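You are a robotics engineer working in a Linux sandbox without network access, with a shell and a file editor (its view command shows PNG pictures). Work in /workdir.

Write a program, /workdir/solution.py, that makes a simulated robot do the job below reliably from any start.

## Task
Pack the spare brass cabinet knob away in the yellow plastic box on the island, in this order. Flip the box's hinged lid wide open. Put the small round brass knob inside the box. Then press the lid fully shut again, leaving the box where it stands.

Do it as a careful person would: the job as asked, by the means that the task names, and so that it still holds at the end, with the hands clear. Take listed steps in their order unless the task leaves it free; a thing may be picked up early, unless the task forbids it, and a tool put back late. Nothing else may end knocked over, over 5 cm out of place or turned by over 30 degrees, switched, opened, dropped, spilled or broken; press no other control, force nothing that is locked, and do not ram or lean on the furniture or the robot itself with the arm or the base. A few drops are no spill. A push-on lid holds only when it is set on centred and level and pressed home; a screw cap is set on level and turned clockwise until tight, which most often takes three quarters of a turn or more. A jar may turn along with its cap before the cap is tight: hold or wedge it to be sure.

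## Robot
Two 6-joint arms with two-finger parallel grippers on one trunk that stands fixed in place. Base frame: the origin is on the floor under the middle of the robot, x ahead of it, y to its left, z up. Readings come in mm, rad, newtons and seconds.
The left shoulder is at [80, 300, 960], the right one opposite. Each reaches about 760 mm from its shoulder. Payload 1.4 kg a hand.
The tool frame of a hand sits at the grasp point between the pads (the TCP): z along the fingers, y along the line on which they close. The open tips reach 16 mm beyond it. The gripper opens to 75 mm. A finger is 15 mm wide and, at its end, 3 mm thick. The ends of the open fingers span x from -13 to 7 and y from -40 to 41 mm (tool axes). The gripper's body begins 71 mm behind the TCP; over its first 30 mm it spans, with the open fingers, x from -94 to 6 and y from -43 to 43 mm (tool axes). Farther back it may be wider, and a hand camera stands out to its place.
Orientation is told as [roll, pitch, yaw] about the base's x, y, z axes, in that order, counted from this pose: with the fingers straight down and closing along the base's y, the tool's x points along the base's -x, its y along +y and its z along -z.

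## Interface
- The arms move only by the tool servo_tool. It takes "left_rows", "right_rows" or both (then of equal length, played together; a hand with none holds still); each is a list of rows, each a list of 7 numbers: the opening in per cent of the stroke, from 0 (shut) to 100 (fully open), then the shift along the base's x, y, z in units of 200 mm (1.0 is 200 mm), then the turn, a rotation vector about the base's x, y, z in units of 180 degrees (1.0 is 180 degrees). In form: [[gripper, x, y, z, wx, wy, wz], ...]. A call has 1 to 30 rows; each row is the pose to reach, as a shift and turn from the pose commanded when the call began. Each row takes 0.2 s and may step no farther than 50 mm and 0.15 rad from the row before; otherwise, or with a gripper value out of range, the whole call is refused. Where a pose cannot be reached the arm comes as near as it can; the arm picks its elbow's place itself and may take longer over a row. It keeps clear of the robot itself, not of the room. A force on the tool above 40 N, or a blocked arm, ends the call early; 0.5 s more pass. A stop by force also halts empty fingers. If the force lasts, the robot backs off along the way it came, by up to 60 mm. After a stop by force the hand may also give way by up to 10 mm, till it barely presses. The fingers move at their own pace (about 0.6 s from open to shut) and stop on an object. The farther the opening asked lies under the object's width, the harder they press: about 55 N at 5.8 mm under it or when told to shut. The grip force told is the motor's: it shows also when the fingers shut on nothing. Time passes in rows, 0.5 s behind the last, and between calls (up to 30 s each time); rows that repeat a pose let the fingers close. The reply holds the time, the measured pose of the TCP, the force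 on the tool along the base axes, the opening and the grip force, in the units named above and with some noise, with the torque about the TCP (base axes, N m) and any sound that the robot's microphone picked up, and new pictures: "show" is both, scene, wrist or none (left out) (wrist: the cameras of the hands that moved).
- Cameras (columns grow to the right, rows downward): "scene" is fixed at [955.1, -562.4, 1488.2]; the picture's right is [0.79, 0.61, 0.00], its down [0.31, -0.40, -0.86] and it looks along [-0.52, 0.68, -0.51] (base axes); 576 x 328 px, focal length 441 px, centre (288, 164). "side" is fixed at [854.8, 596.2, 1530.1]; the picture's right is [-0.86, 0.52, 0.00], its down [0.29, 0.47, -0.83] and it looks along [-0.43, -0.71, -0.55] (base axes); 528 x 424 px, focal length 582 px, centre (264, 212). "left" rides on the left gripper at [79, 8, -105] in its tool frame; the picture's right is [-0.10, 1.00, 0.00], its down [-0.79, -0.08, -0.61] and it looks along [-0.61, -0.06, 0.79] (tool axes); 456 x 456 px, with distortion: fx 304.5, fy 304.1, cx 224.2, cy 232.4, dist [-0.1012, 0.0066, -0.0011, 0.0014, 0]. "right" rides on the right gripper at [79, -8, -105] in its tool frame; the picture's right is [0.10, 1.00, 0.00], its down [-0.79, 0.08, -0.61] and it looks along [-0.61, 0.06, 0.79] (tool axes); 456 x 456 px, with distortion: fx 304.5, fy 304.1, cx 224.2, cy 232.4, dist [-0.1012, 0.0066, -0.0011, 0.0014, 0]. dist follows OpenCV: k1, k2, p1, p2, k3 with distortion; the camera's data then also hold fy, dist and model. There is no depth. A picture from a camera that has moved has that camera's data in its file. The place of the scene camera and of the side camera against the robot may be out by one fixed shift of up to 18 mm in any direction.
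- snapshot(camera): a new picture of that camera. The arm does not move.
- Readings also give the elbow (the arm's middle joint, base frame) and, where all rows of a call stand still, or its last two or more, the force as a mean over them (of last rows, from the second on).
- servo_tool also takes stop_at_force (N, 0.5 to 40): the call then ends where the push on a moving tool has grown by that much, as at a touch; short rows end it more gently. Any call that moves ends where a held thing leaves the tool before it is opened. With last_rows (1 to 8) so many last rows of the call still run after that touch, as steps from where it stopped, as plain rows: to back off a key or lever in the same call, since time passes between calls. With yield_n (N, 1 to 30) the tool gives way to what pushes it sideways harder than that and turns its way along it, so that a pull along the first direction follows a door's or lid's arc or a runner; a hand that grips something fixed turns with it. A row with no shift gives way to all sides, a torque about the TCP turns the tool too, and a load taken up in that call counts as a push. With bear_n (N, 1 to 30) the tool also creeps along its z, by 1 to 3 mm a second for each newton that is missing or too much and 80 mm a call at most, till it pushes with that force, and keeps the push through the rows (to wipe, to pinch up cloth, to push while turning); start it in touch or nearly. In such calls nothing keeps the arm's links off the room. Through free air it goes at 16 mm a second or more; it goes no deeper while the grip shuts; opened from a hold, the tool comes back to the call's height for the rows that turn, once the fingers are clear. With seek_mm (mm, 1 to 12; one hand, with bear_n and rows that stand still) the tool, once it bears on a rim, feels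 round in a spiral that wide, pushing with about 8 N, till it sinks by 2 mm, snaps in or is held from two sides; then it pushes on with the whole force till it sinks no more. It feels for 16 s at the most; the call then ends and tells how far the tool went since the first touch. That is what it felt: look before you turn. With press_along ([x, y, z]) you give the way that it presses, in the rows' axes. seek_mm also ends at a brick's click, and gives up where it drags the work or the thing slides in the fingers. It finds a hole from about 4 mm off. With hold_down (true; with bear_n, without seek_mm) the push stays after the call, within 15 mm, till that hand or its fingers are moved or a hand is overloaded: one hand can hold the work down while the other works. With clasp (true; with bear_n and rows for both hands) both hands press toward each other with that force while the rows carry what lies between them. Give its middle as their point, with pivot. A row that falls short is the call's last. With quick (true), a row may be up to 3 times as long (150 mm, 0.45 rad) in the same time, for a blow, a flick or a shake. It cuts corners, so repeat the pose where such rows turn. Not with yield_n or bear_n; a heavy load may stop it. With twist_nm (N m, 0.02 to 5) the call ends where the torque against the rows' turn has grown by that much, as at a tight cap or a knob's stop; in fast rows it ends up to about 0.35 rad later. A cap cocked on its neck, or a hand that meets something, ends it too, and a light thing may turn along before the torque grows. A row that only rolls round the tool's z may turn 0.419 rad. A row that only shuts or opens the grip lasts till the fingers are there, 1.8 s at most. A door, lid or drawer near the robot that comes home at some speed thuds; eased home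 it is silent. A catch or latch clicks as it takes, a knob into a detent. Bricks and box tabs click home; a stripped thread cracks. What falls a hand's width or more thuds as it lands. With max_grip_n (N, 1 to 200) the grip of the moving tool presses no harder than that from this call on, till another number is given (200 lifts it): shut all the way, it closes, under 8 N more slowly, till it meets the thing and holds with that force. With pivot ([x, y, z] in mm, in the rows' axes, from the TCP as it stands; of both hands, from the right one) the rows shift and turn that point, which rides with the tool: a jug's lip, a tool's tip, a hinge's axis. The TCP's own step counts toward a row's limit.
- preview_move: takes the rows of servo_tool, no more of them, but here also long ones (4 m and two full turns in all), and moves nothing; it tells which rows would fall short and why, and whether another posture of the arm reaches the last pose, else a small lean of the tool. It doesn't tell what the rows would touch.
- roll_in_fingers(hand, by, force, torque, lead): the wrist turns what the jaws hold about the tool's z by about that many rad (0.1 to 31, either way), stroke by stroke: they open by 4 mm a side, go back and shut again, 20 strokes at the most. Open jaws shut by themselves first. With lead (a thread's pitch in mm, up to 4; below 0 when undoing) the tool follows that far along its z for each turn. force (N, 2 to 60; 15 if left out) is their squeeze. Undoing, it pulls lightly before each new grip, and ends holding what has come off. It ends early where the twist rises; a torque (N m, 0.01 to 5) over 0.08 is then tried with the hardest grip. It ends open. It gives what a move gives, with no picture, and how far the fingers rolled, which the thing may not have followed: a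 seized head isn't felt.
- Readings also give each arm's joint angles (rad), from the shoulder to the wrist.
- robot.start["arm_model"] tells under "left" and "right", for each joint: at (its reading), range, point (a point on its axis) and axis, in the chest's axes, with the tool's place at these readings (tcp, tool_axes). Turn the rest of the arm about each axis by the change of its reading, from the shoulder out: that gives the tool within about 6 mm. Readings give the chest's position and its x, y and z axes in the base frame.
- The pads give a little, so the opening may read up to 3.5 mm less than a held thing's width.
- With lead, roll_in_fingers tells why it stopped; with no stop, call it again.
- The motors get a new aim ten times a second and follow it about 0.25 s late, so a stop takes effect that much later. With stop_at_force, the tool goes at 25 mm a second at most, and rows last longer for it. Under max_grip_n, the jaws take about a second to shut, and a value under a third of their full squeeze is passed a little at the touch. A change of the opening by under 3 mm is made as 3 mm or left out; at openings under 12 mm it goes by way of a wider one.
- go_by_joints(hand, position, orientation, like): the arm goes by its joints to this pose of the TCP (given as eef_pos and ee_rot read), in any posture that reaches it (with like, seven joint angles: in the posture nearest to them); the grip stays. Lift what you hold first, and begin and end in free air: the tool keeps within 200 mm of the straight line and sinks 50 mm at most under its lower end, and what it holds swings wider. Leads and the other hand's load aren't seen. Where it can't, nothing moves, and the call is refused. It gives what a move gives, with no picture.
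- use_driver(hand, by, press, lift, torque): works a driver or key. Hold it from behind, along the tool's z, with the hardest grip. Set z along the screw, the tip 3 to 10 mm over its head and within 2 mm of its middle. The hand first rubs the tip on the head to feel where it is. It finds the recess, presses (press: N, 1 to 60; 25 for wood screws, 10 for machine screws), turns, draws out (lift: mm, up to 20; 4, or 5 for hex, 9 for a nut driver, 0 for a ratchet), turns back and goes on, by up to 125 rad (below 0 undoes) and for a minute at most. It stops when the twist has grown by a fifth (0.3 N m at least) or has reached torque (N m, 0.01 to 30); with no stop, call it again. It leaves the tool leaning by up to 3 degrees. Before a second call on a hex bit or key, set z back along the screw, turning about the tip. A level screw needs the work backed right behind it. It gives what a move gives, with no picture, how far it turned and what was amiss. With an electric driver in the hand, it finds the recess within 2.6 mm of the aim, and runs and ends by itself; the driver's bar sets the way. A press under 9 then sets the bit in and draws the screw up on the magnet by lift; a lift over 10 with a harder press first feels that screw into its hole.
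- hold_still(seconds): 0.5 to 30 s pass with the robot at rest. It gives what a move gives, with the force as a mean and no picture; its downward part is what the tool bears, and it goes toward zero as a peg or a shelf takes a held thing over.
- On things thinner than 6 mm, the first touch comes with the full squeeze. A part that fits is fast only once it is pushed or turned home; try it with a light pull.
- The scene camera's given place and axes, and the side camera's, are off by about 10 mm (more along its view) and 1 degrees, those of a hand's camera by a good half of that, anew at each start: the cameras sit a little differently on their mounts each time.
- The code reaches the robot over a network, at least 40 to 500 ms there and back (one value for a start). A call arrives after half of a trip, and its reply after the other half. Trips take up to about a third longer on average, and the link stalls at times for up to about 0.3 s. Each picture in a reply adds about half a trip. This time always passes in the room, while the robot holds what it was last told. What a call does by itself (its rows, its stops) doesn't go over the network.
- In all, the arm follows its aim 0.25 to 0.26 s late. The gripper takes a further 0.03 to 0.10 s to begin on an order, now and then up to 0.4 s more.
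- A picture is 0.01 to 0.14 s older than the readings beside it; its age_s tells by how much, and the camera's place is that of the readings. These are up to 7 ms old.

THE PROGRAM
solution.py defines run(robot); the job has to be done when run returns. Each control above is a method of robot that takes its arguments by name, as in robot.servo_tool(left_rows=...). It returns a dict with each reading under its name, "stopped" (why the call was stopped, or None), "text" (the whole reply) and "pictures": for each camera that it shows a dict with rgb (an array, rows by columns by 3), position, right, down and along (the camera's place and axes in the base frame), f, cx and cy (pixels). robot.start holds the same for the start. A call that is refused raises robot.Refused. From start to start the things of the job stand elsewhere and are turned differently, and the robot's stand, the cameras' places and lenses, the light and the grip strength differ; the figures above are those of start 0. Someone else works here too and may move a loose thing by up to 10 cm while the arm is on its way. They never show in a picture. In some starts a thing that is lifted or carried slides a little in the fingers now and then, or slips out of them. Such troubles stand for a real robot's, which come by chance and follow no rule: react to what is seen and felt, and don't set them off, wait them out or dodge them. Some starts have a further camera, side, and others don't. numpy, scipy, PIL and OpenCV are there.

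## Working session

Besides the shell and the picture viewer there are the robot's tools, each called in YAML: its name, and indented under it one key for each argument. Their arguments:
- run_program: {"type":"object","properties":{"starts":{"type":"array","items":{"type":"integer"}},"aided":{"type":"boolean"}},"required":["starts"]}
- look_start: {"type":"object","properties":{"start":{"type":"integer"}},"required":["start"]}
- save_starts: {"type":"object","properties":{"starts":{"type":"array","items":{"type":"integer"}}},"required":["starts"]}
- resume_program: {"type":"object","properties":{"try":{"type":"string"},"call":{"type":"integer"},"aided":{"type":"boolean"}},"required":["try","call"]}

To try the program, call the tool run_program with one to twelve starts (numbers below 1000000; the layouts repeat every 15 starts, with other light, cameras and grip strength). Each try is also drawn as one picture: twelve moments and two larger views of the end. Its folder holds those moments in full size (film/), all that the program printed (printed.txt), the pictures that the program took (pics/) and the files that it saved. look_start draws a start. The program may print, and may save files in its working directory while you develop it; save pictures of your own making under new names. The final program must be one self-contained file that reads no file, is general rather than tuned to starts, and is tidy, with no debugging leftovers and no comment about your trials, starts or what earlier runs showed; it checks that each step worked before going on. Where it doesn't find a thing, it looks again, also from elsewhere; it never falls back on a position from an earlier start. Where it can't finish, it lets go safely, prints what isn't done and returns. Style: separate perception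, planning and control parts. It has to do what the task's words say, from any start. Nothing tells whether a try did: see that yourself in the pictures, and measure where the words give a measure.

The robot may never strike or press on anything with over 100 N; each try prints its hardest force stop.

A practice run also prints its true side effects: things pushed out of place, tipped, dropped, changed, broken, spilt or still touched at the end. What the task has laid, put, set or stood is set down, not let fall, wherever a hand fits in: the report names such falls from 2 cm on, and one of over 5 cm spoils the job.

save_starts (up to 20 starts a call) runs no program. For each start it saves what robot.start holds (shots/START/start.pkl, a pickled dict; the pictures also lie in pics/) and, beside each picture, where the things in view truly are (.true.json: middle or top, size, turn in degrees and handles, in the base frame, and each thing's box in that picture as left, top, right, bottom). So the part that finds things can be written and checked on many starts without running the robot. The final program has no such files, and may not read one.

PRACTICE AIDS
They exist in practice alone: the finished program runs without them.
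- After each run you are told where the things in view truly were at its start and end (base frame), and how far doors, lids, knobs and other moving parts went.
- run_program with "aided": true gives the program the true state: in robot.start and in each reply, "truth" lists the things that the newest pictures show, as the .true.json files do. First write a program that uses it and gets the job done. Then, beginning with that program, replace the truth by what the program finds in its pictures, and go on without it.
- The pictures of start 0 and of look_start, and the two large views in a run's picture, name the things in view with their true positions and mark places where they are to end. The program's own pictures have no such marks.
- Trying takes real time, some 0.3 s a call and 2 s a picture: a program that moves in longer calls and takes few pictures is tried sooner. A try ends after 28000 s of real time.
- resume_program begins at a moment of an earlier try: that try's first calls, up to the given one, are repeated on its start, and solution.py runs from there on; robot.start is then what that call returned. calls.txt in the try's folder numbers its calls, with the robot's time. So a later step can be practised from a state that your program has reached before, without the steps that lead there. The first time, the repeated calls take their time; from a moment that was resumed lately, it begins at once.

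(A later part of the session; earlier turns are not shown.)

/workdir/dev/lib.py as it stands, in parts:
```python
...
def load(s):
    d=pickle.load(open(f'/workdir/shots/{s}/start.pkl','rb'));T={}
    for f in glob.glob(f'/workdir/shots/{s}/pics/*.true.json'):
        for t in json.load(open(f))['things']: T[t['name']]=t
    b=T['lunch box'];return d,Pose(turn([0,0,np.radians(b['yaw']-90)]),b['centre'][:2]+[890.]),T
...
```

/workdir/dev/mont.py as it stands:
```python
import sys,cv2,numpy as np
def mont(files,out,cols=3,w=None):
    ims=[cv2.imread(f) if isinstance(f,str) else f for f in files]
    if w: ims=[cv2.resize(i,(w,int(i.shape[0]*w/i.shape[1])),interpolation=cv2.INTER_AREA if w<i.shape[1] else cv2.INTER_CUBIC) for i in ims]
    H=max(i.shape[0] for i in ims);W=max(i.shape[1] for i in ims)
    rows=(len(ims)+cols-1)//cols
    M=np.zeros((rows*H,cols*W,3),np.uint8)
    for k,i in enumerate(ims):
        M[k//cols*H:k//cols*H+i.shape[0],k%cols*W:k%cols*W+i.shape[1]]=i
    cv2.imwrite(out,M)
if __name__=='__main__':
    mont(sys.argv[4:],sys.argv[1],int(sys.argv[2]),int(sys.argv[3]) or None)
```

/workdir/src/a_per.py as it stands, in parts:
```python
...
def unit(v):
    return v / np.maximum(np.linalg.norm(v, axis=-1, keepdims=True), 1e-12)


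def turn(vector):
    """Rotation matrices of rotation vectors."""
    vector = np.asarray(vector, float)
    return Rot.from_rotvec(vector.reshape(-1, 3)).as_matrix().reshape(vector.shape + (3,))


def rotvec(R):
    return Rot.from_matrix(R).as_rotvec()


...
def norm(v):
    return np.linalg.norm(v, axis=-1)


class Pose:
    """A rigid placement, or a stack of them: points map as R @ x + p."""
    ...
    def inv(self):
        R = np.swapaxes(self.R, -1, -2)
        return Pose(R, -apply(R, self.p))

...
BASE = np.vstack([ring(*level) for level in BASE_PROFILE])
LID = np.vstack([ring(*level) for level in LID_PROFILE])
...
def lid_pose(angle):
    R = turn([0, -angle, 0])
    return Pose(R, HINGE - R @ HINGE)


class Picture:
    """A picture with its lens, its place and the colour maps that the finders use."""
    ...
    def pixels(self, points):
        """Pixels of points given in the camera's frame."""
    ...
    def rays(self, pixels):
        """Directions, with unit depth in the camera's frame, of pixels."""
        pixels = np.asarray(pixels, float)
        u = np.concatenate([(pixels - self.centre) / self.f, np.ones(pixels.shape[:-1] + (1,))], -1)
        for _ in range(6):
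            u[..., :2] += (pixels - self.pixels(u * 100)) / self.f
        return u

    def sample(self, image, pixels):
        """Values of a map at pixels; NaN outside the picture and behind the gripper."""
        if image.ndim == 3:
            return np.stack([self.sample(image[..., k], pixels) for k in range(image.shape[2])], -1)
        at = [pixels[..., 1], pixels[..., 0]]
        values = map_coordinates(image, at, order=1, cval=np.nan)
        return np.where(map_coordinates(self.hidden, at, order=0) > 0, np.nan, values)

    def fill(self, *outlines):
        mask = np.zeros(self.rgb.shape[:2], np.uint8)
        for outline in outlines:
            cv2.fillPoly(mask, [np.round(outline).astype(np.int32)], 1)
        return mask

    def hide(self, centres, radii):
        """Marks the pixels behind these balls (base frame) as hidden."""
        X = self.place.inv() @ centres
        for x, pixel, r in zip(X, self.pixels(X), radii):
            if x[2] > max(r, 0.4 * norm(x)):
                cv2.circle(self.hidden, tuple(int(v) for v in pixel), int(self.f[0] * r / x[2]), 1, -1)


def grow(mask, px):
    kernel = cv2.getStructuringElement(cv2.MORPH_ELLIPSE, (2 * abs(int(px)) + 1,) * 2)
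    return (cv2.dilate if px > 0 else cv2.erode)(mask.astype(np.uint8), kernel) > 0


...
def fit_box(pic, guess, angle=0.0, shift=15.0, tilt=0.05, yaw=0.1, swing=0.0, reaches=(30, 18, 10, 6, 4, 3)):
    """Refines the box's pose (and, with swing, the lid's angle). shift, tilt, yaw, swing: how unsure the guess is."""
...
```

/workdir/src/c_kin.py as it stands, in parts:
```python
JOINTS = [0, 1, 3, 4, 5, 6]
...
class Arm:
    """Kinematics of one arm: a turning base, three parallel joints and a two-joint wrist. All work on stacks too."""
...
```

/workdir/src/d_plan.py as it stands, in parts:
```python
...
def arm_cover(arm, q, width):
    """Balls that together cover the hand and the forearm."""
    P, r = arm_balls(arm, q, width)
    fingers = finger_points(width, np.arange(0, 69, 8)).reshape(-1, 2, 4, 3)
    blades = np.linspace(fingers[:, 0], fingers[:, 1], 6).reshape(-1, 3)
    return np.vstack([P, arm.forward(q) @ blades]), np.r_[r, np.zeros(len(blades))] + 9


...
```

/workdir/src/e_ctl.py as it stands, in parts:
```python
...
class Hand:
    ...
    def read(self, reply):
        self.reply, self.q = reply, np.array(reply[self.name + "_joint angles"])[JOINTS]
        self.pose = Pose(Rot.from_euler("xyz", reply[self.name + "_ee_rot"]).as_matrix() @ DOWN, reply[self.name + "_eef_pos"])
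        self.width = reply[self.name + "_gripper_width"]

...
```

```bash
cd /workdir && cat src/e_ctl.py src/f_job.py dev/xl3.py dev/e31.py dev/lib.py
```

```text
class Stopped(Exception):
    """The robot ended a move early."""


def between(a, b, step, angle):
    """Poses on the straight way from a to b, without a."""
    w = rotvec(b.R @ a.R.T)
    n = int(max(1, np.ceil(norm(b.p - a.p) / step), np.ceil(norm(w) / angle)))
    return [Pose(turn(w * k / n) @ a.R, a.p + (b.p - a.p) * k / n) for k in range(1, n + 1)]


class Hand:
    """One arm. Its soft joints are sent beyond their goal by what friction and the wanted push hold them back."""

    def __init__(self, robot, name):
        self.robot, self.name, self.arm = robot, name, Arm(robot.start, name)
        self.camera, self.opening, self.rows = mount(self.arm.side), 75.0, []
        self.point, self.adrift = np.zeros(3), False
        self.read(robot.start)
        self.restart()

    def read(self, reply):
        self.reply, self.q = reply, np.array(reply[self.name + "_joint angles"])[JOINTS]
        self.pose = Pose(Rot.from_euler("xyz", reply[self.name + "_ee_rot"]).as_matrix() @ DOWN, reply[self.name + "_eef_pos"])
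        self.width = reply[self.name + "_gripper_width"]

    def restart(self):
        """Takes the arm's present place as its goal."""
        self.command, self.goal, self.lead, self.load, self.rows = self.pose, self.q, np.zeros(6), np.zeros(6), []

    def realign(self):
        """After a stop the robot's command is known only roughly; a move by the joints in free air sets it anew."""
        pose = self.arm.forward(self.goal)
        self.read(self.robot.go_by_joints(hand=self.name, position=pose.p.tolist(), like=self.reply[self.name + "_joint angles"],
                                          orientation=Rot.from_matrix(pose.R @ DOWN).as_euler("xyz").tolist()))
        self.command, self.lead, self.adrift = pose, np.zeros(6), False

    def step(self, q=None, load=None, opening=None):
        """Queues one row."""
        if q is not None and np.isfinite(q).all():
            q = np.clip(q, *(self.arm.limits + [0.01, -0.01]).T)
            self.lead, self.goal = np.clip(self.lead + 6 * (q - self.goal), -FRICTION, FRICTION), q
        self.load = self.load if load is None else load
        self.opening = self.opening if opening is None else opening
        sent = self.goal + self.lead + self.arm.give(self.goal, self.load[:3], self.point, self.load[3:])
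        pose = self.arm.forward(np.clip(sent, *(self.arm.limits + [0.005, -0.005]).T))
        self.rows += [(p, self.opening) for p in between(self.rows[-1][0] if self.rows else self.command, pose, 45, 0.14)]
        return self

    def wait(self, rows, opening=None):
        for _ in range(rows):
            self.step(opening=opening)
        return self

    def line(self, pose, step=15.0):
        for between_pose in between(self.arm.forward(self.goal), pose, step, step / 150):
            self.step(self.arm.solve(between_pose))
        return self

    def swing(self, q):
        """Queues a straight line in the joints that eases in and out."""
        first = self.goal
        n = int(max(norm(self.arm.forward(q).p - self.arm.forward(first).p) / 28, np.abs(q - first).max() / 0.085)) + 2
        for k in range(1, n + 1):
            self.step(first + (q - first) * (1 - np.cos(np.pi * k / n)) / 2)
        return self

    def push(self, force, torque, rows):
        """Queues a steady change to this load, given in the box frame."""
        for load in np.linspace(self.load, np.r_[self.box.R @ force, self.box.R @ torque], rows + 1)[1:]:
            self.step(load=load)
        return self

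    def settle(self, within=1.0, tries=3):
        """Trims the command in free air until the arm reads its goal."""
        for _ in range(tries):
            goal = self.arm.forward(self.goal)
            if norm(goal.p - self.pose.p) < within and norm(rotvec(goal.R @ self.pose.R.T)) < 0.012:
                break
            miss, first = self.goal - self.q, self.lead
            held = self.lead + miss
            lead = np.where((np.abs(miss) > 0.0015) & (held * np.sign(miss) < 0.7 * FRICTION), 0.9 * FRICTION * np.sign(miss), held)
            for self.lead in np.linspace(first, np.clip(lead, -0.04, 0.04), 4)[1:]:
                self.step()
            play(self)

    def look(self):
        """A picture from this hand's camera, placed by the calibrated mount."""
        pic = Picture(self.robot.snapshot(camera=self.name)["pictures"][self.name])
        pic.place, pic.hidden = self.pose @ self.camera, gripper_mask(pic, self.camera, self.width)
        return pic


def play(*hands, **options):
    """Runs the queued rows of these hands together."""
    while any(hand.rows for hand in hands):
        moving = [hand for hand in hands if hand.rows]
        n, rows = min(max(len(hand.rows) for hand in moving), 30), {}
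        for hand in moving:
            part, hand.rows = (hand.rows + hand.rows[-1:] * n)[:n], hand.rows[n:]
            rows[hand.name + "_rows"] = [[float(np.clip(opening / 0.75, 0, 100)), *((pose.p - hand.command.p) / 200).tolist(),
                                          *(rotvec(pose.R @ hand.command.R.T) / np.pi).tolist()] for pose, opening in part]
            hand.command = part[-1][0]
        reply = hands[0].robot.servo_tool(**rows, **options)
        for hand in hands:
            hand.read(reply)
        if reply["stopped"]:
            for hand in hands:
                hand.rows = []
            for hand in moving:
                hand.restart()
                hand.adrift = True
            raise Stopped(reply["stopped"])


class Failed(Exception):
    """A step did not work."""


class Job:
    def __init__(self, robot):
        self.robot = robot
        self.hands = {name: Hand(robot, name) for name in ("left", "right")}
        self.arms = {name: hand.arm for name, hand in self.hands.items()}
        self.angle = 0.0

    def other(self, hand):
        return self.hands["left" if hand.name == "right" else "right"]

    def play(self, **options):
        play(*self.hands.values(), **options)

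    def obstacle(self, hand):
        other = self.other(hand)
        return arm_balls(other.arm, other.goal, other.opening)

    def go(self, hand, q, opening=None):
        """Moves an arm through free air."""
        hand.opening = hand.opening if opening is None else opening
        for via in plan_route(hand.arm, hand.goal, q, hand.opening, hand.box, self.angle, self.obstacle(hand)):
            hand.swing(via)
        self.play()
        if hand.adrift:
            hand.realign()

    def get_ready(self):
        for hand in self.hands.values():
            hand.line(Pose(aim(0, 20), hand.pose.p + [-20, 0, 130]), 30)
        self.play()
        for hand in self.hands.values():
            hand.rest = hand.goal
            hand.camera = find_mount([hand.look()], hand.arm.side, hand.width)[0]

    def fit_from(self, hand, near=False, **options):
        """Fits the box in a new picture of this hand's camera."""
        pic, other = hand.look(), self.other(hand)
        P, r = arm_cover(other.arm, other.q, other.width)
        pic.hide(hand.box @ other.box.inv() @ P, r)
        fit = fit_box(pic, hand.box, self.angle, **(dict(tilt=0.02, yaw=0.04) if near else {}), **options)
        log_fit(hand, fit)
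        return fit if fit and fit.support > 0.45 else None

    def see_box(self, hand, **options):
        fit = self.fit_from(hand, **options)
        if fit:
            hand.box = fit.pose
        return fit

    def view_box(self, hand, work, target, opening):
        self.go(hand, plan_view(hand.arm, hand.box @ work, opening, hand.box, self.angle, self.obstacle(hand), target), opening)
        return self.see_box(hand)

    def show(self, tag, front, back, pry):
        log(tag, front.box.inv() @ front.pose @ front.point * [1, pry.side, 1], back.box.inv() @ back.pose @ back.point, lead(front), lead(back), H=front)

    def move(self, hand, pose, within=None):
        """Takes a hand straight to a pose in the box frame."""
        hand.line(hand.box @ pose, 4)
        self.play()
        if within:
            hand.settle(within)

    def hold_box(self, hand, backstop):
        """Sets the jaws on the box's back edge and presses the box onto the table."""
        self.go(hand, hand.arm.solve(hand.box @ backstop.pose.shifted(backstop.AWAY)), backstop.opening)
        self.move(hand, backstop.pose.shifted([-5, 0, 6]), 1.5)
        hand.point = backstop.wall
        hand.line(hand.box @ backstop.pose.shifted([1, 0, 4]), 2).line(hand.box @ backstop.pose.shifted([1.5, 0, -1]), 2)
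        hand.push(*backstop.load(1.5, 8), 5)
        self.play()
        log('pinned', hand.box.inv() @ hand.pose @ hand.point - backstop.pose @ hand.point, H=hand)

    def land_pry(self, front, back, pry):
        """Sets the fingertip's corner against the lid just over the seam, checked by the hand's camera."""
        front.point, wanted, trim = pry.corner, np.array([0, 0, 2.5]), np.zeros(3)
        self.move(front, pry.pose(offset=[9, 0, 4]), 2)
        self.see_box(front, near=True)
        for _ in range(4):
            self.move(front, pry.pose(offset=wanted + trim + [2.5, 0, 0]), 0.7)
            log('  set', (front.box.inv() @ front.pose @ pry.corner - pry.seat - wanted - trim) * [1, pry.side, 1])
            front.line(front.box @ pry.pose(offset=wanted + trim), 2).push([-3.5, 0, 0], (0, 0, 0), 3)
            self.play()
            fit = self.fit_from(front, near=True)
            miss = fit.pose.inv() @ front.pose @ pry.corner - pry.seat - wanted if fit else np.zeros(3)
            log('  miss', miss * [1, pry.side, 1], np.degrees(rotvec((fit.pose.inv() @ front.pose).R @ pry.pose().R.T)) if fit else None, H=front)
            if abs(miss[1]) < 2 and abs(miss[2]) < 2.2:
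                return
            trim -= 0.6 * np.clip(miss, -4, 4) * [0, 1, 1]
            front.push((0, 0, 0), (0, 0, 0), 2)

    def twist_pry(self, front, back, pry, backstop, push):
        """Squeezes the box between the hands and twists the fingertip up under the lip, all in one call."""
        first = front.box.inv() @ front.arm.forward(front.goal) @ pry.corner - pry.seat
        front.push(push * np.array([-1, -backstop.skew, -0.2]), (0, 0, 0), 6)
        back.push(*backstop.load(push - 2, 10), 6).wait(16)
        for dip in np.linspace(pry.DIPS[-1], pry.DIPS[0], 15)[1:]:
            front.step(front.arm.solve(front.box @ pry.pose(dip, first - [0, 0, np.interp(dip, [-10, 10], [4, 0])])))
        front.wait(2).push([-3, 0, 0], (0, 0, 0), 7)
        back.push(*backstop.load(1.5, 8), 7)
        preview(front, back)
        self.play()

    def unlatch(self):
        _, name, pry, backstop = plan_unlatching(self.arms, self.hands["left"].box)[0]
        log(name, pry.side, pry.tilt, pry.yaws, backstop.note)
        front = self.hands[name]
        back = self.other(front)
        self.view_box(back, backstop.pose, [-20, 0, 45], 30)
        backstop = plan_backstop(back.arm, back.box, pry, front.arm)[1]
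        log('re', backstop.note, (front.box.inv() @ back.box).p)
        self.hold_box(back, backstop)
        self.view_box(front, pry.pose(), [40, 0, 45], OPEN)
        for push in (17, 21, 25):
            self.go(front, front.arm.solve(front.box @ pry.pose(offset=[18, 0, 8])))
            try:
                self.land_pry(front, back, pry)
                self.twist_pry(front, back, pry, backstop, push)
                self.show(f'N{push}', front, back, pry)
            except Stopped as e:
                log('STOP', str(e)[:70], H=front)
            front.push((0, 0, 0), (0, 0, 0), 2).line(front.pose.shifted(front.box.R @ [20, 0, 8]), 4)
            self.play()
            self.go(front, front.arm.solve(front.box @ pry.pose(offset=[30, 0, 8])))
            front.look()
            log('out', H=front)
            if lid_now(front) > 2:
                log('POPPED', push)
                break
            if back.adrift:
                return
            self.see_box(front)
        back.push((0, 0, 0), (0, 0, 0), 4).line(back.pose.shifted(back.box.R @ [-12, 0, 15]), 4)
        self.play()
        log('released', H=front)


np.set_printoptions(suppress=True,precision=1,linewidth=200)
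def things(r):
    t=r.get('truth') or []
    if isinstance(t,dict): t=t['things']
    return {x['name']:x for x in t}
def tbox(r):
    b=things(r)['lunch box'];return Pose(turn([0,0,np.radians(b['yaw']-90)]),b['centre'][:2]+[890.])
B0=[];VERBOSE=0
def tr(r):
    T=things(r);o=''
    if 'lunch box' in T:
        b=T['lunch box'];v=np.array(b['centre']+[b['yaw']],float)
        if not B0: B0.append(v)
        d=v-B0[0];o+=f" |box {d[0]:.0f},{d[1]:.0f},{d[2]:.0f} {(d[3]+180)%360-180:.0f}d"+(f" t{b['tilt']}" if b['tilt'] else '')
    if 'lunch box lid' in T: o+=f" lid {T['lunch box lid']['now']}"
    return o
def extra(r): return [ln[:90] for ln in r['text'].split('\n') if ln and not ln.startswith(('stop','left_','right_','chest','t:','left joints','right joints'))]
def wrench(H):
    qc=H.arm.solve(H.command);pose,P,A=H.arm.chain(H.q);J=np.cross(A,pose@H.point-P)/1000
    tau=STIFFNESS*(qc-H.q);w=1/(STIFFNESS*FRICTION)
    return np.linalg.lstsq(J*w[:,None],tau*w,rcond=None)[0]
def lead(h): return round(norm(h.command.p-h.pose.p))
def lid_now(H): return things(H.reply)['lunch box lid']['now']
def log(*a,H=None):
    print(*[round(float(x),2) if isinstance(x,(float,np.floating)) else x for x in a],*([tr(H.reply),*extra(H.reply)] if H else []))
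def log_fit(h,F):
    if F is None: print('  NO FIT',h.name);return
    d=h.box.inv()@F.pose
    if F.support<0.7 or VERBOSE: print('  fit',h.name[0],'%.2f'%F.support,F.count,d.p,np.degrees(rotvec(d.R)),'%.1f'%np.degrees(F.angle))
def preview(*hands):
    rows={h.name+'_rows':[[float(np.clip(o/0.75,0,100)),*((p.p-h.command.p)/200).tolist(),*(rotvec(p.R@h.command.R.T)/np.pi).tolist()] for p,o in h.rows[:30]] for h in hands}
    t=hands[0].robot.preview_move(**rows)['text']
    if not t.startswith('every row'): print('  PV',t[:250].replace('\n',' '))
import pickle
REC=[]
_play=play
def play(*hands,**o):
    pre=[(h,h.q.copy(),[h.arm.solve(p) for p,_ in h.rows],h.arm.solve(h.command),h.goal.copy(),h.load.copy()) for h in hands if h.rows]
    try: _play(*hands,**o)
    finally:
        for h,q,rows,c,g,l in pre: REC.append((h.name,q,c,np.array(rows),h.q.copy(),g,l))
        pickle.dump(REC,open('rec.pkl','wb'))
def run(robot):
    J=Job(robot);tr(robot.start)
    for h in J.hands.values(): h.box=tbox(robot.start)
    J.get_ready();J.unlatch()
import pickle,json,glob,time,sys
for f in sorted(glob.glob('/workdir/src/[a-d]_*.py')): exec(open(f).read())
np.set_printoptions(suppress=True,precision=2,linewidth=200)
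def load(s):
    d=pickle.load(open(f'/workdir/shots/{s}/start.pkl','rb'));T={}
    for f in glob.glob(f'/workdir/shots/{s}/pics/*.true.json'):
        for t in json.load(open(f))['things']: T[t['name']]=t
    b=T['lunch box'];return d,Pose(turn([0,0,np.radians(b['yaw']-90)]),b['centre'][:2]+[890.]),T
def rpic(f):
    d=json.load(open(f[:-4]+'.json'));d['rgb']=cv2.imread(f)[...,::-1];return Picture(d)
def rmount(run,name):
    f=sorted(glob.glob(f'{run}/pics/*_{name}.png'))[1];return find_mount([rpic(f)],1 if name=='left' else -1,75)[0]
```

```bash
cd /workdir && cat dev/s14.py dev/cm.py dev/k1.py; ls runs | tail -5; ls runs/$(ls runs | tail -1); cat shots/0/pics/000_scene.true.json | head -c 2500
```

```text
exec(open('/workdir/dev/lib.py').read())
np.set_printoptions(precision=1)
which=sys.argv[1]
for s in range(15):
    d,box,T=load(s);arms={n:Arm(d,n) for n in ('left','right')};t=time.time()
    knob=box.inv()@np.array(T['brass cabinet knob']['centre'][:2]+[890.])
    if which=='knob':
        w=plan_picking(arms['right'],box,knob);print(s,'pick',w and w.note[:-18],w and w.point)
        if w: w2=plan_placing(arms['right'],box,w.point,w.poses[0].R[2]);print(s,'place',w2 and w2.note)
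    else:
        f=dict(open=plan_opening,close=plan_closing,press=plan_pressing)[which]
        W=[(f(a,box),n) for n,a in arms.items()];w,n=max(W,key=lambda x:x[0].rating if x[0] else -99)
        print(s,n,w and w.note,[x[0] and round(float(x[0].rating),1) for x in W])
print(time.time()-t)
import sys,cv2,numpy as np
sys.path.insert(0,'/workdir/dev')
from mont import mont
# cm.py cols scale x0 y0 x1 y1 files
c,k,x0,y0,x1,y1=map(int,sys.argv[1:7]);ims=[]
for f in sys.argv[7:]:
    im=cv2.imread(f)[y0:y1,x0:x1];im=(255*(im/255.)**0.75).astype(np.uint8);im=cv2.resize(im,None,fx=k,fy=k,interpolation=cv2.INTER_CUBIC)
    cv2.putText(im,f.split('/')[-3][-7:]+' '+f.split('/')[-1][:5],(3,14),0,0.5,(255,0,255),1);ims.append(im)
mont(ims,'/workdir/dev/m.png',c)
exec(open('/workdir/dev/lib.py').read())
sys.path.insert(0,'/workdir/dev')
from mont import mont
ims=[]
for s in range(20):
    for cam in ('scene','side','right'):
        f=f'/workdir/shots/{s}/pics/000_{cam}.png'
        try: T=json.load(open(f[:-4]+'.true.json'))['things']
        except Exception: continue
        for t in T:
            if 'knob' in t['name'] and 'box' in t:
                if not ims: print(t)
                b=[v for k,v in t.items() if k in('box','bbox','pixels','in_picture')][0];c=np.array([b[0]+b[2],b[1]+b[3]])/2;r=22 if cam!='right' else 44
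                im=cv2.getRectSubPix(cv2.imread(f),(2*r,2*r),tuple(c));im=cv2.resize(im,(176,176),interpolation=cv2.INTER_CUBIC)
                cv2.putText(im,f'{s} {cam}',(3,14),0,0.5,(255,0,0),1);ims.append(im)
mont(ims,'/workdir/dev/m.png',10)
046_start10
046_start11
046_start14
046_start5
046_start7
calls.txt
film
film.png
pics
printed.txt
rec.pkl
solution.py
{"time_s": 0.0, "things": [{"name": "lunch box lid", "centre": [599.0, 82.0, 957.0], "handles": [[557.0, 137.0, 940.0]], "moves": "turns", "axis": [0.79, 0.61, 0.0], "pivot": [644.0, 24.0, 934.0], "now": -0.0, "shut_open": [0.0, 105.0], "box": [288, 195, 392, 244]}, {"name": "brass cabinet knob", "centre": [683.0, -89.0, 903.0], "size": [32.0, 32.0, 26.0], "yaw": 7.0, "tilt": 0, "foot_top_z": [890.0, 916.0], "box": [318, 291, 335, 311]}, {"name": "lunch box", "centre": [601.0, 80.0, 911.0], "size": [210.0, 138.0, 43.0], "yaw": -143.0, "tilt": 0, "foot_top_z": [890.0, 933.0], "box": [289, 239, 392, 258]}, {"name": "shelf edge with loose banding", "centre": [810.0, 350.0, 899.0], "size": [260.0, 100.0, 19.0], "yaw": 90.0, "tilt": 0, "foot_top_z": [890.0, 909.0], "box": [433, 179, 513, 253]}, {"name": "undrilled drawer front", "centre": [840.0, -320.0, 899.0], "size": [330.0, 150.0, 19.0], "yaw": 88.0, "tilt": 0, "foot_top_z": [890.0, 909.0]}]}
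```

View /workdir/start0/pics/000_scene.png

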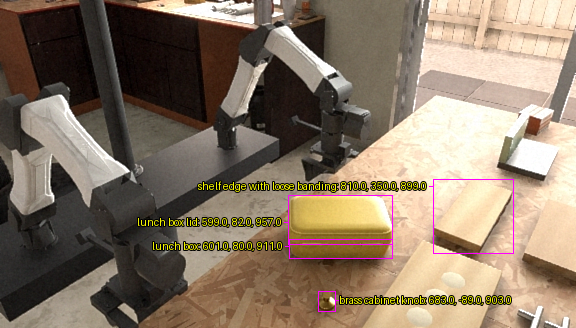

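```bash
cd /workdir && python dev/k1.py && python -c "
import cv2;print(cv2.imread('dev/m.png').shape)"
```

```text
{'name': 'brass cabinet knob', 'centre': [683.0, -89.0, 903.0], 'size': [32.0, 32.0, 26.0], 'yaw': 7.0, 'tilt': 0, 'foot_top_z': [890.0, 916.0], 'box': [318, 291, 335, 311]}
(880, 1760, 3)
```

View /workdir/dev/m.png

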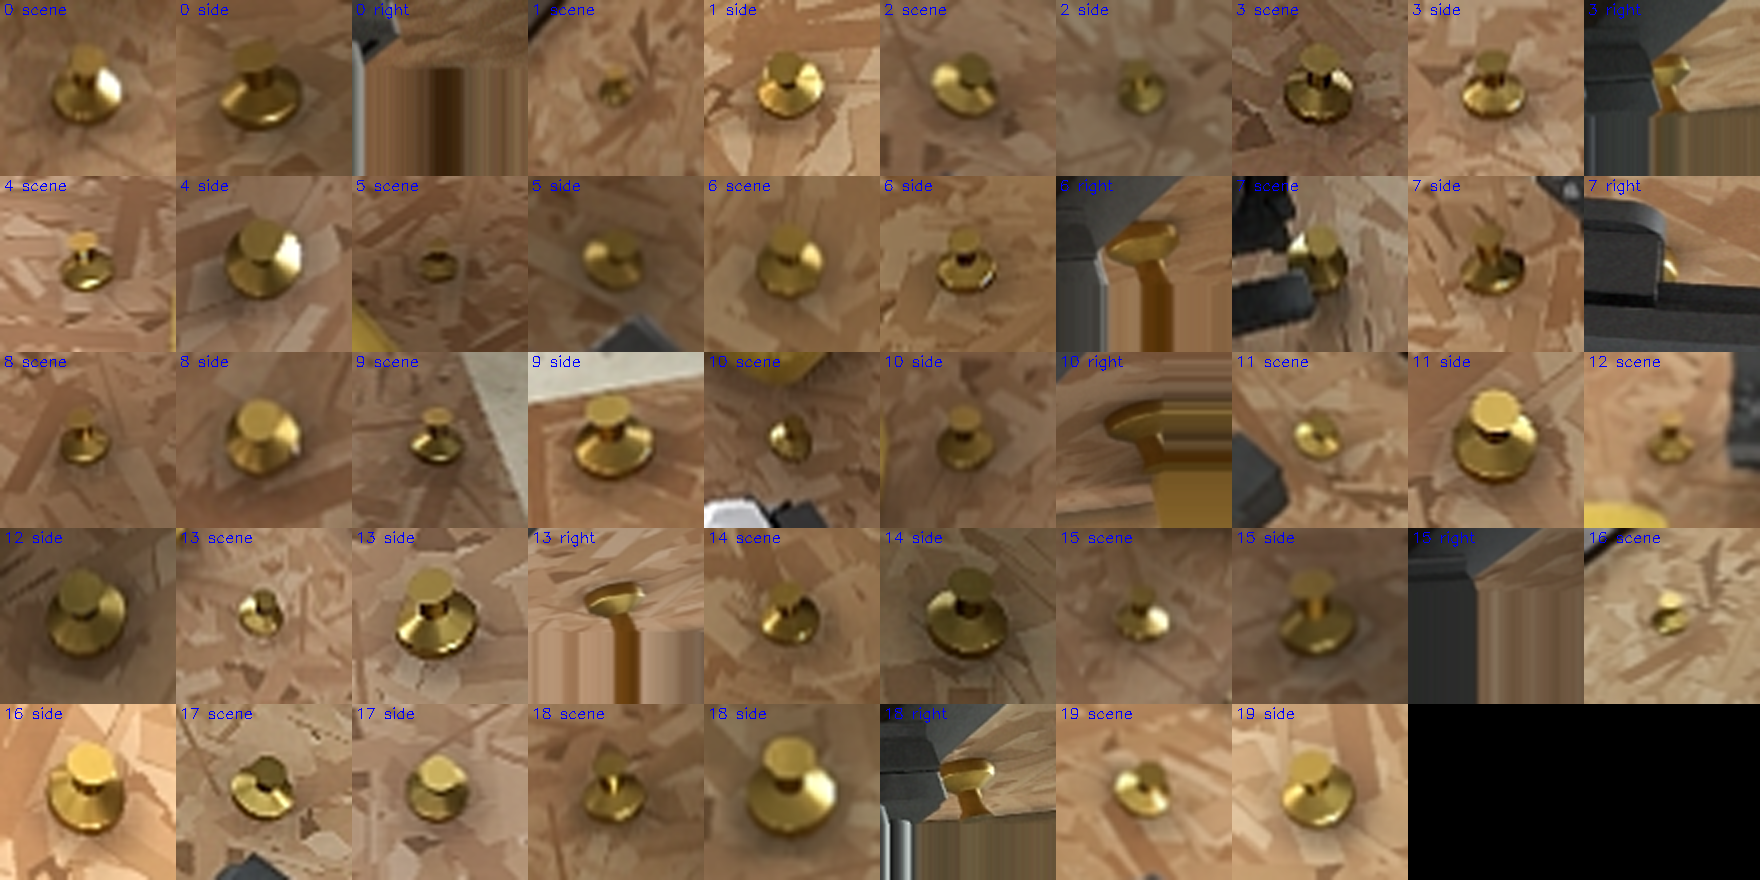

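```bash
cd /workdir && cat > src/b_find.py <<'EOF'


TABLE_Z = 890.0
AREA = (330, 800), (-560, 560)  # where on the island the things of the job are looked for


def on_level(pic, pixels, z):
    """Where the rays through pixels meet a level plane."""
    d = pic.rays(pixels) @ pic.place.R.T
    return pic.place.p + d * ((z - pic.place.p[2]) / np.minimum(d[..., 2], -1e-3))[..., None]


def standing(x, y, yaw):
    return Pose(turn([0, 0, yaw]), [x, y, TABLE_Z])


def box_mask(pic, box, angle=0.0):
    """The pixels that the box covers."""
    seen = pic.place.inv() @ box
    bodies = [seen @ BASE, seen @ lid_pose(angle) @ LID]
    return pic.fill(*(cv2.convexHull(pic.pixels(X[X[:, 2] > 8]).astype(np.float32))[:, 0] for X in bodies if X[:, 2].max() > 20))


def search_box(pic):
    """Finds the shut box anywhere on the island by its colour and outline; front and back may be swapped."""
    yellow = grow(grow((pic.yellow > 0.2) & (pic.hidden == 0), -1), 2)
    count, labels, stats, centres = cv2.connectedComponentsWithStats(yellow.astype(np.uint8))
    free, fits = pic.hidden == 0, []
    for k in 1 + np.argsort(-stats[1:, cv2.CC_STAT_AREA])[:4]:
        middle, blob = on_level(pic, centres[k], TABLE_Z + 42), labels == k
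        size = blob.sum() * (norm(middle - pic.place.p) / pic.f[0]) ** 2
        if size < 6000 or not all(low < v < high for v, (low, high) in zip(middle, AREA)):
            continue

        def overlap(x):
            mask = (box_mask(pic, standing(*x)) > 0) & free
            return (mask & blob).sum() / (mask | blob).sum()

        best = max((np.r_[middle[:2], yaw] for yaw in np.radians(np.arange(0, 180, 15))), key=overlap)
        for size in (40, 25, 15, 10, 6, 3):
            steps = np.vstack([np.zeros(3), np.eye(3), -np.eye(3)]) * [1, 1, 0.012]
            for _ in range(2):
                best = max(best + size * steps, key=overlap)
        near = norm(middle - pic.place.p) < 450
        fit = fit_box(pic, standing(*best), tilt=0.05 if near else 0.015, reaches=(30, 18, 10, 6, 4, 3) if near else (10, 6, 4, 3, 3))
        if fit and fit.support > 0.5 and overlap(best) > 0.55:
            fits.append(fit)
    return max(fits, key=lambda fit: fit.count * fit.support, default=None)
EOF
cat > dev/p1.py <<'EOF'
exec(open('/workdir/dev/lib.py').read())
sys.path.insert(0,'/workdir/dev')
from mont import mont
ims=[]
for s in range(20):
    d,box,T=load(s)
    for cam in ('scene','side'):
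        if cam not in d['pictures']: continue
        pic=Picture(d['pictures'][cam]);t=time.time()
        for n in ('left','right'):
            pic.hide(*arm_cover(Arm(d,n),np.array(d[n+'_joint angles'])[JOINTS],75))
        F=search_box(pic)
        if not F: print(s,cam,'NONE');continue
        P=F.pose
        if P.R[:,0]@box.R[:,0]<0: P=P@Pose(turn([0,0,np.pi]))
        e=box.inv()@P;eye=P.inv()@pic.place.p
        print(s,cam,'%.2f'%F.support,F.count,e.p.round(),np.degrees(rotvec(e.R)).round(1),'%.2f'%(time.time()-t),'face %.2f'%unit(eye)[0])
        y,z=np.meshgrid(np.arange(-100,100.1,1),np.arange(70,5,-1.))
        X=np.stack([np.sign(eye[0])*70+0*y,y,z],-1)
        im=np.nan_to_num(pic.sample(pic.rgb.astype(float),pic.pixels(pic.place.inv()@P@X)))[...,::-1]
        im=np.clip(im*170/max(np.median(im[...,2]),1),0,255).astype(np.uint8);im=cv2.resize(im,None,fx=1.7,fy=1.7)
        cv2.putText(im,f"{s} {cam} {'F' if eye[0]>0 else 'B'} {abs(unit(eye)[0]):.2f}",(3,14),0,0.5,(255,0,0),1);ims.append(im)
mont(ims,'/workdir/dev/m.png',5)
EOF
python dev/p1.py
```

```text
0 scene NONE
0 side 0.93 137 [  2.  -4. -14.] [-0.2  0.1  0.5] 0.26 face 0.29
1 scene 0.83 49 [-28.  23.  -2.] [ 0.  -0.  -0.6] 0.21 face 0.19
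1 side 0.92 82 [-2.  5.  6.] [-0.2  0.1 -0.3] 0.25 face -0.34
2 scene 0.89 75 [-30.   5. -27.] [ 0.4  0.1 -0.7] 0.21 face -0.41
2 side 1.00 91 [-3.  7. -8.] [-0.   0.  -0.5] 0.25 face 0.48
3 scene NONE
3 side 0.83 78 [-13.   4. -12.] [-0.3  0.2  0.4] 0.25 face -0.04
4 scene 0.99 93 [-25.  14. -21.] [-0.2 -0.3 -1.2] 0.22 face 0.73
4 side 0.86 86 [ -6.  12. -10.] [-0.1  0.  -0.8] 0.25 face -0.29
5 scene 0.97 62 [-6. -6.  5.] [0.1 0.1 0.8] 0.20 face -0.25
5 side 0.81 68 [ -4. -11.  -1.] [ 0.1  0.1 -0.2] 0.25 face 0.61
6 scene 0.77 71 [  5.   6. -21.] [ 0.1 -0.1  0.8] 0.21 face -0.68
6 side 0.95 88 [  5. -12.  -9.] [-0.6  0.3 -0.4] 0.24 face -0.18
7 scene NONE
7 side 0.75 76 [ 6. -4. -7.] [-0.1 -0.1  0.6] 0.25 face -0.00
8 scene 0.99 94 [  8. -25.   3.] [-0.3  0.1 -0.4] 0.20 face -0.62
8 side 0.94 95 [-9. -3. -4.] [ 0.1  0.1 -0.1] 0.24 face 0.48
9 scene 0.97 97 [ -5.   4. -11.] [ 0.2  0.2 -1.3] 0.20 face -0.47
9 side 0.96 122 [-24.  -0.  -2.] [ 0.   0.4 -0.6] 0.25 face -0.32
10 scene NONE
10 side 0.94 67 [ -4. -16.  -3.] [-0.1  0.  -0.2] 0.25 face 0.30
11 scene 0.95 62 [26.  7. -8.] [-0.  -0.  -0.5] 0.21 face -0.44
11 side 0.81 86 [ 17.   4. -21.] [ 0.2 -0.1 -0.4] 0.25 face -0.55
12 scene 1.00 90 [12. -1.  5.] [-0.2 -0.1 -0.4] 0.21 face -0.77
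12 side 0.96 107 [  2.   3. -10.] [ 0.   0.2 -0.6] 0.25 face 0.54
13 scene 0.92 58 [  7.   4. -14.] [0.4 0.  0.3] 0.20 face 0.01
13 side 0.75 80 [ 11.  -1. -21.] [-0.4 -0.1 -0.4] 0.25 face -0.18
14 scene 0.95 90 [-18.  -3.  -0.] [0.2 0.  0.2] 0.20 face -0.46
14 side 0.90 93 [2. 8. 7.] [-0.1  0.3  0.1] 0.24 face 0.76
15 scene 0.73 51 [ -3. -14. -27.] [-0.   0.1 -0.5] 0.20 face -0.78
15 side 0.98 121 [ -2.  15. -28.] [ 0.  -0.3  0.6] 0.24 face 0.36
16 scene 0.96 45 [23.  6. -7.] [0.  0.1 0.2] 0.20 face 0.27
16 side 0.77 62 [ 10. -10. -21.] [ 0.  -0.1  1. ] 0.25 face 0.24
17 scene 1.00 83 [ 13.  11. -20.] [ 0.4  0.1 -0.5] 0.20 face -0.43
17 side 1.00 84 [19. -2. -2.] [-0.1 -0.1 -0. ] 0.25 face -0.59
18 scene 0.93 80 [ 12.  -2. -16.] [-0.1 -0.1 -0.1] 0.21 face 0.43
18 side 0.87 85 [ 1. 13. -6.] [-0.1 -0.3 -0. ] 0.25 face -0.58
19 scene 0.96 80 [ -7. -19. -16.] [ 0.1 -0.  -0.6] 0.20 face -0.45
19 side 1.00 122 [ 3. -2. -7.] [-0.3  0.  -0.3] 0.26 face 0.48
```

```bash
cd /workdir && cp dev/m.png dev/m1.png && cat > dev/p2.py <<'EOF'
exec(open('/workdir/dev/lib.py').read())
sys.path.insert(0,'/workdir/dev')
from mont import mont
ims=[]
for s in (0,3,7,10):
    d,box,T=load(s);pic=Picture(d['pictures']['scene'])
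    for n in ('left','right'):
        pic.hide(*arm_cover(Arm(d,n),np.array(d[n+'_joint angles'])[JOINTS],75))
    ims.append(pic.rgb[...,::-1].copy());y=np.clip(pic.yellow*500,0,255).astype(np.uint8)
    ims.append(np.dstack([y,np.where(pic.yellow>0.2,255,y),np.where(pic.hidden>0,255,y)]).astype(np.uint8))
mont(ims,'/workdir/dev/m.png',2)
EOF
python dev/p2.py
```

```text
(no output)
```

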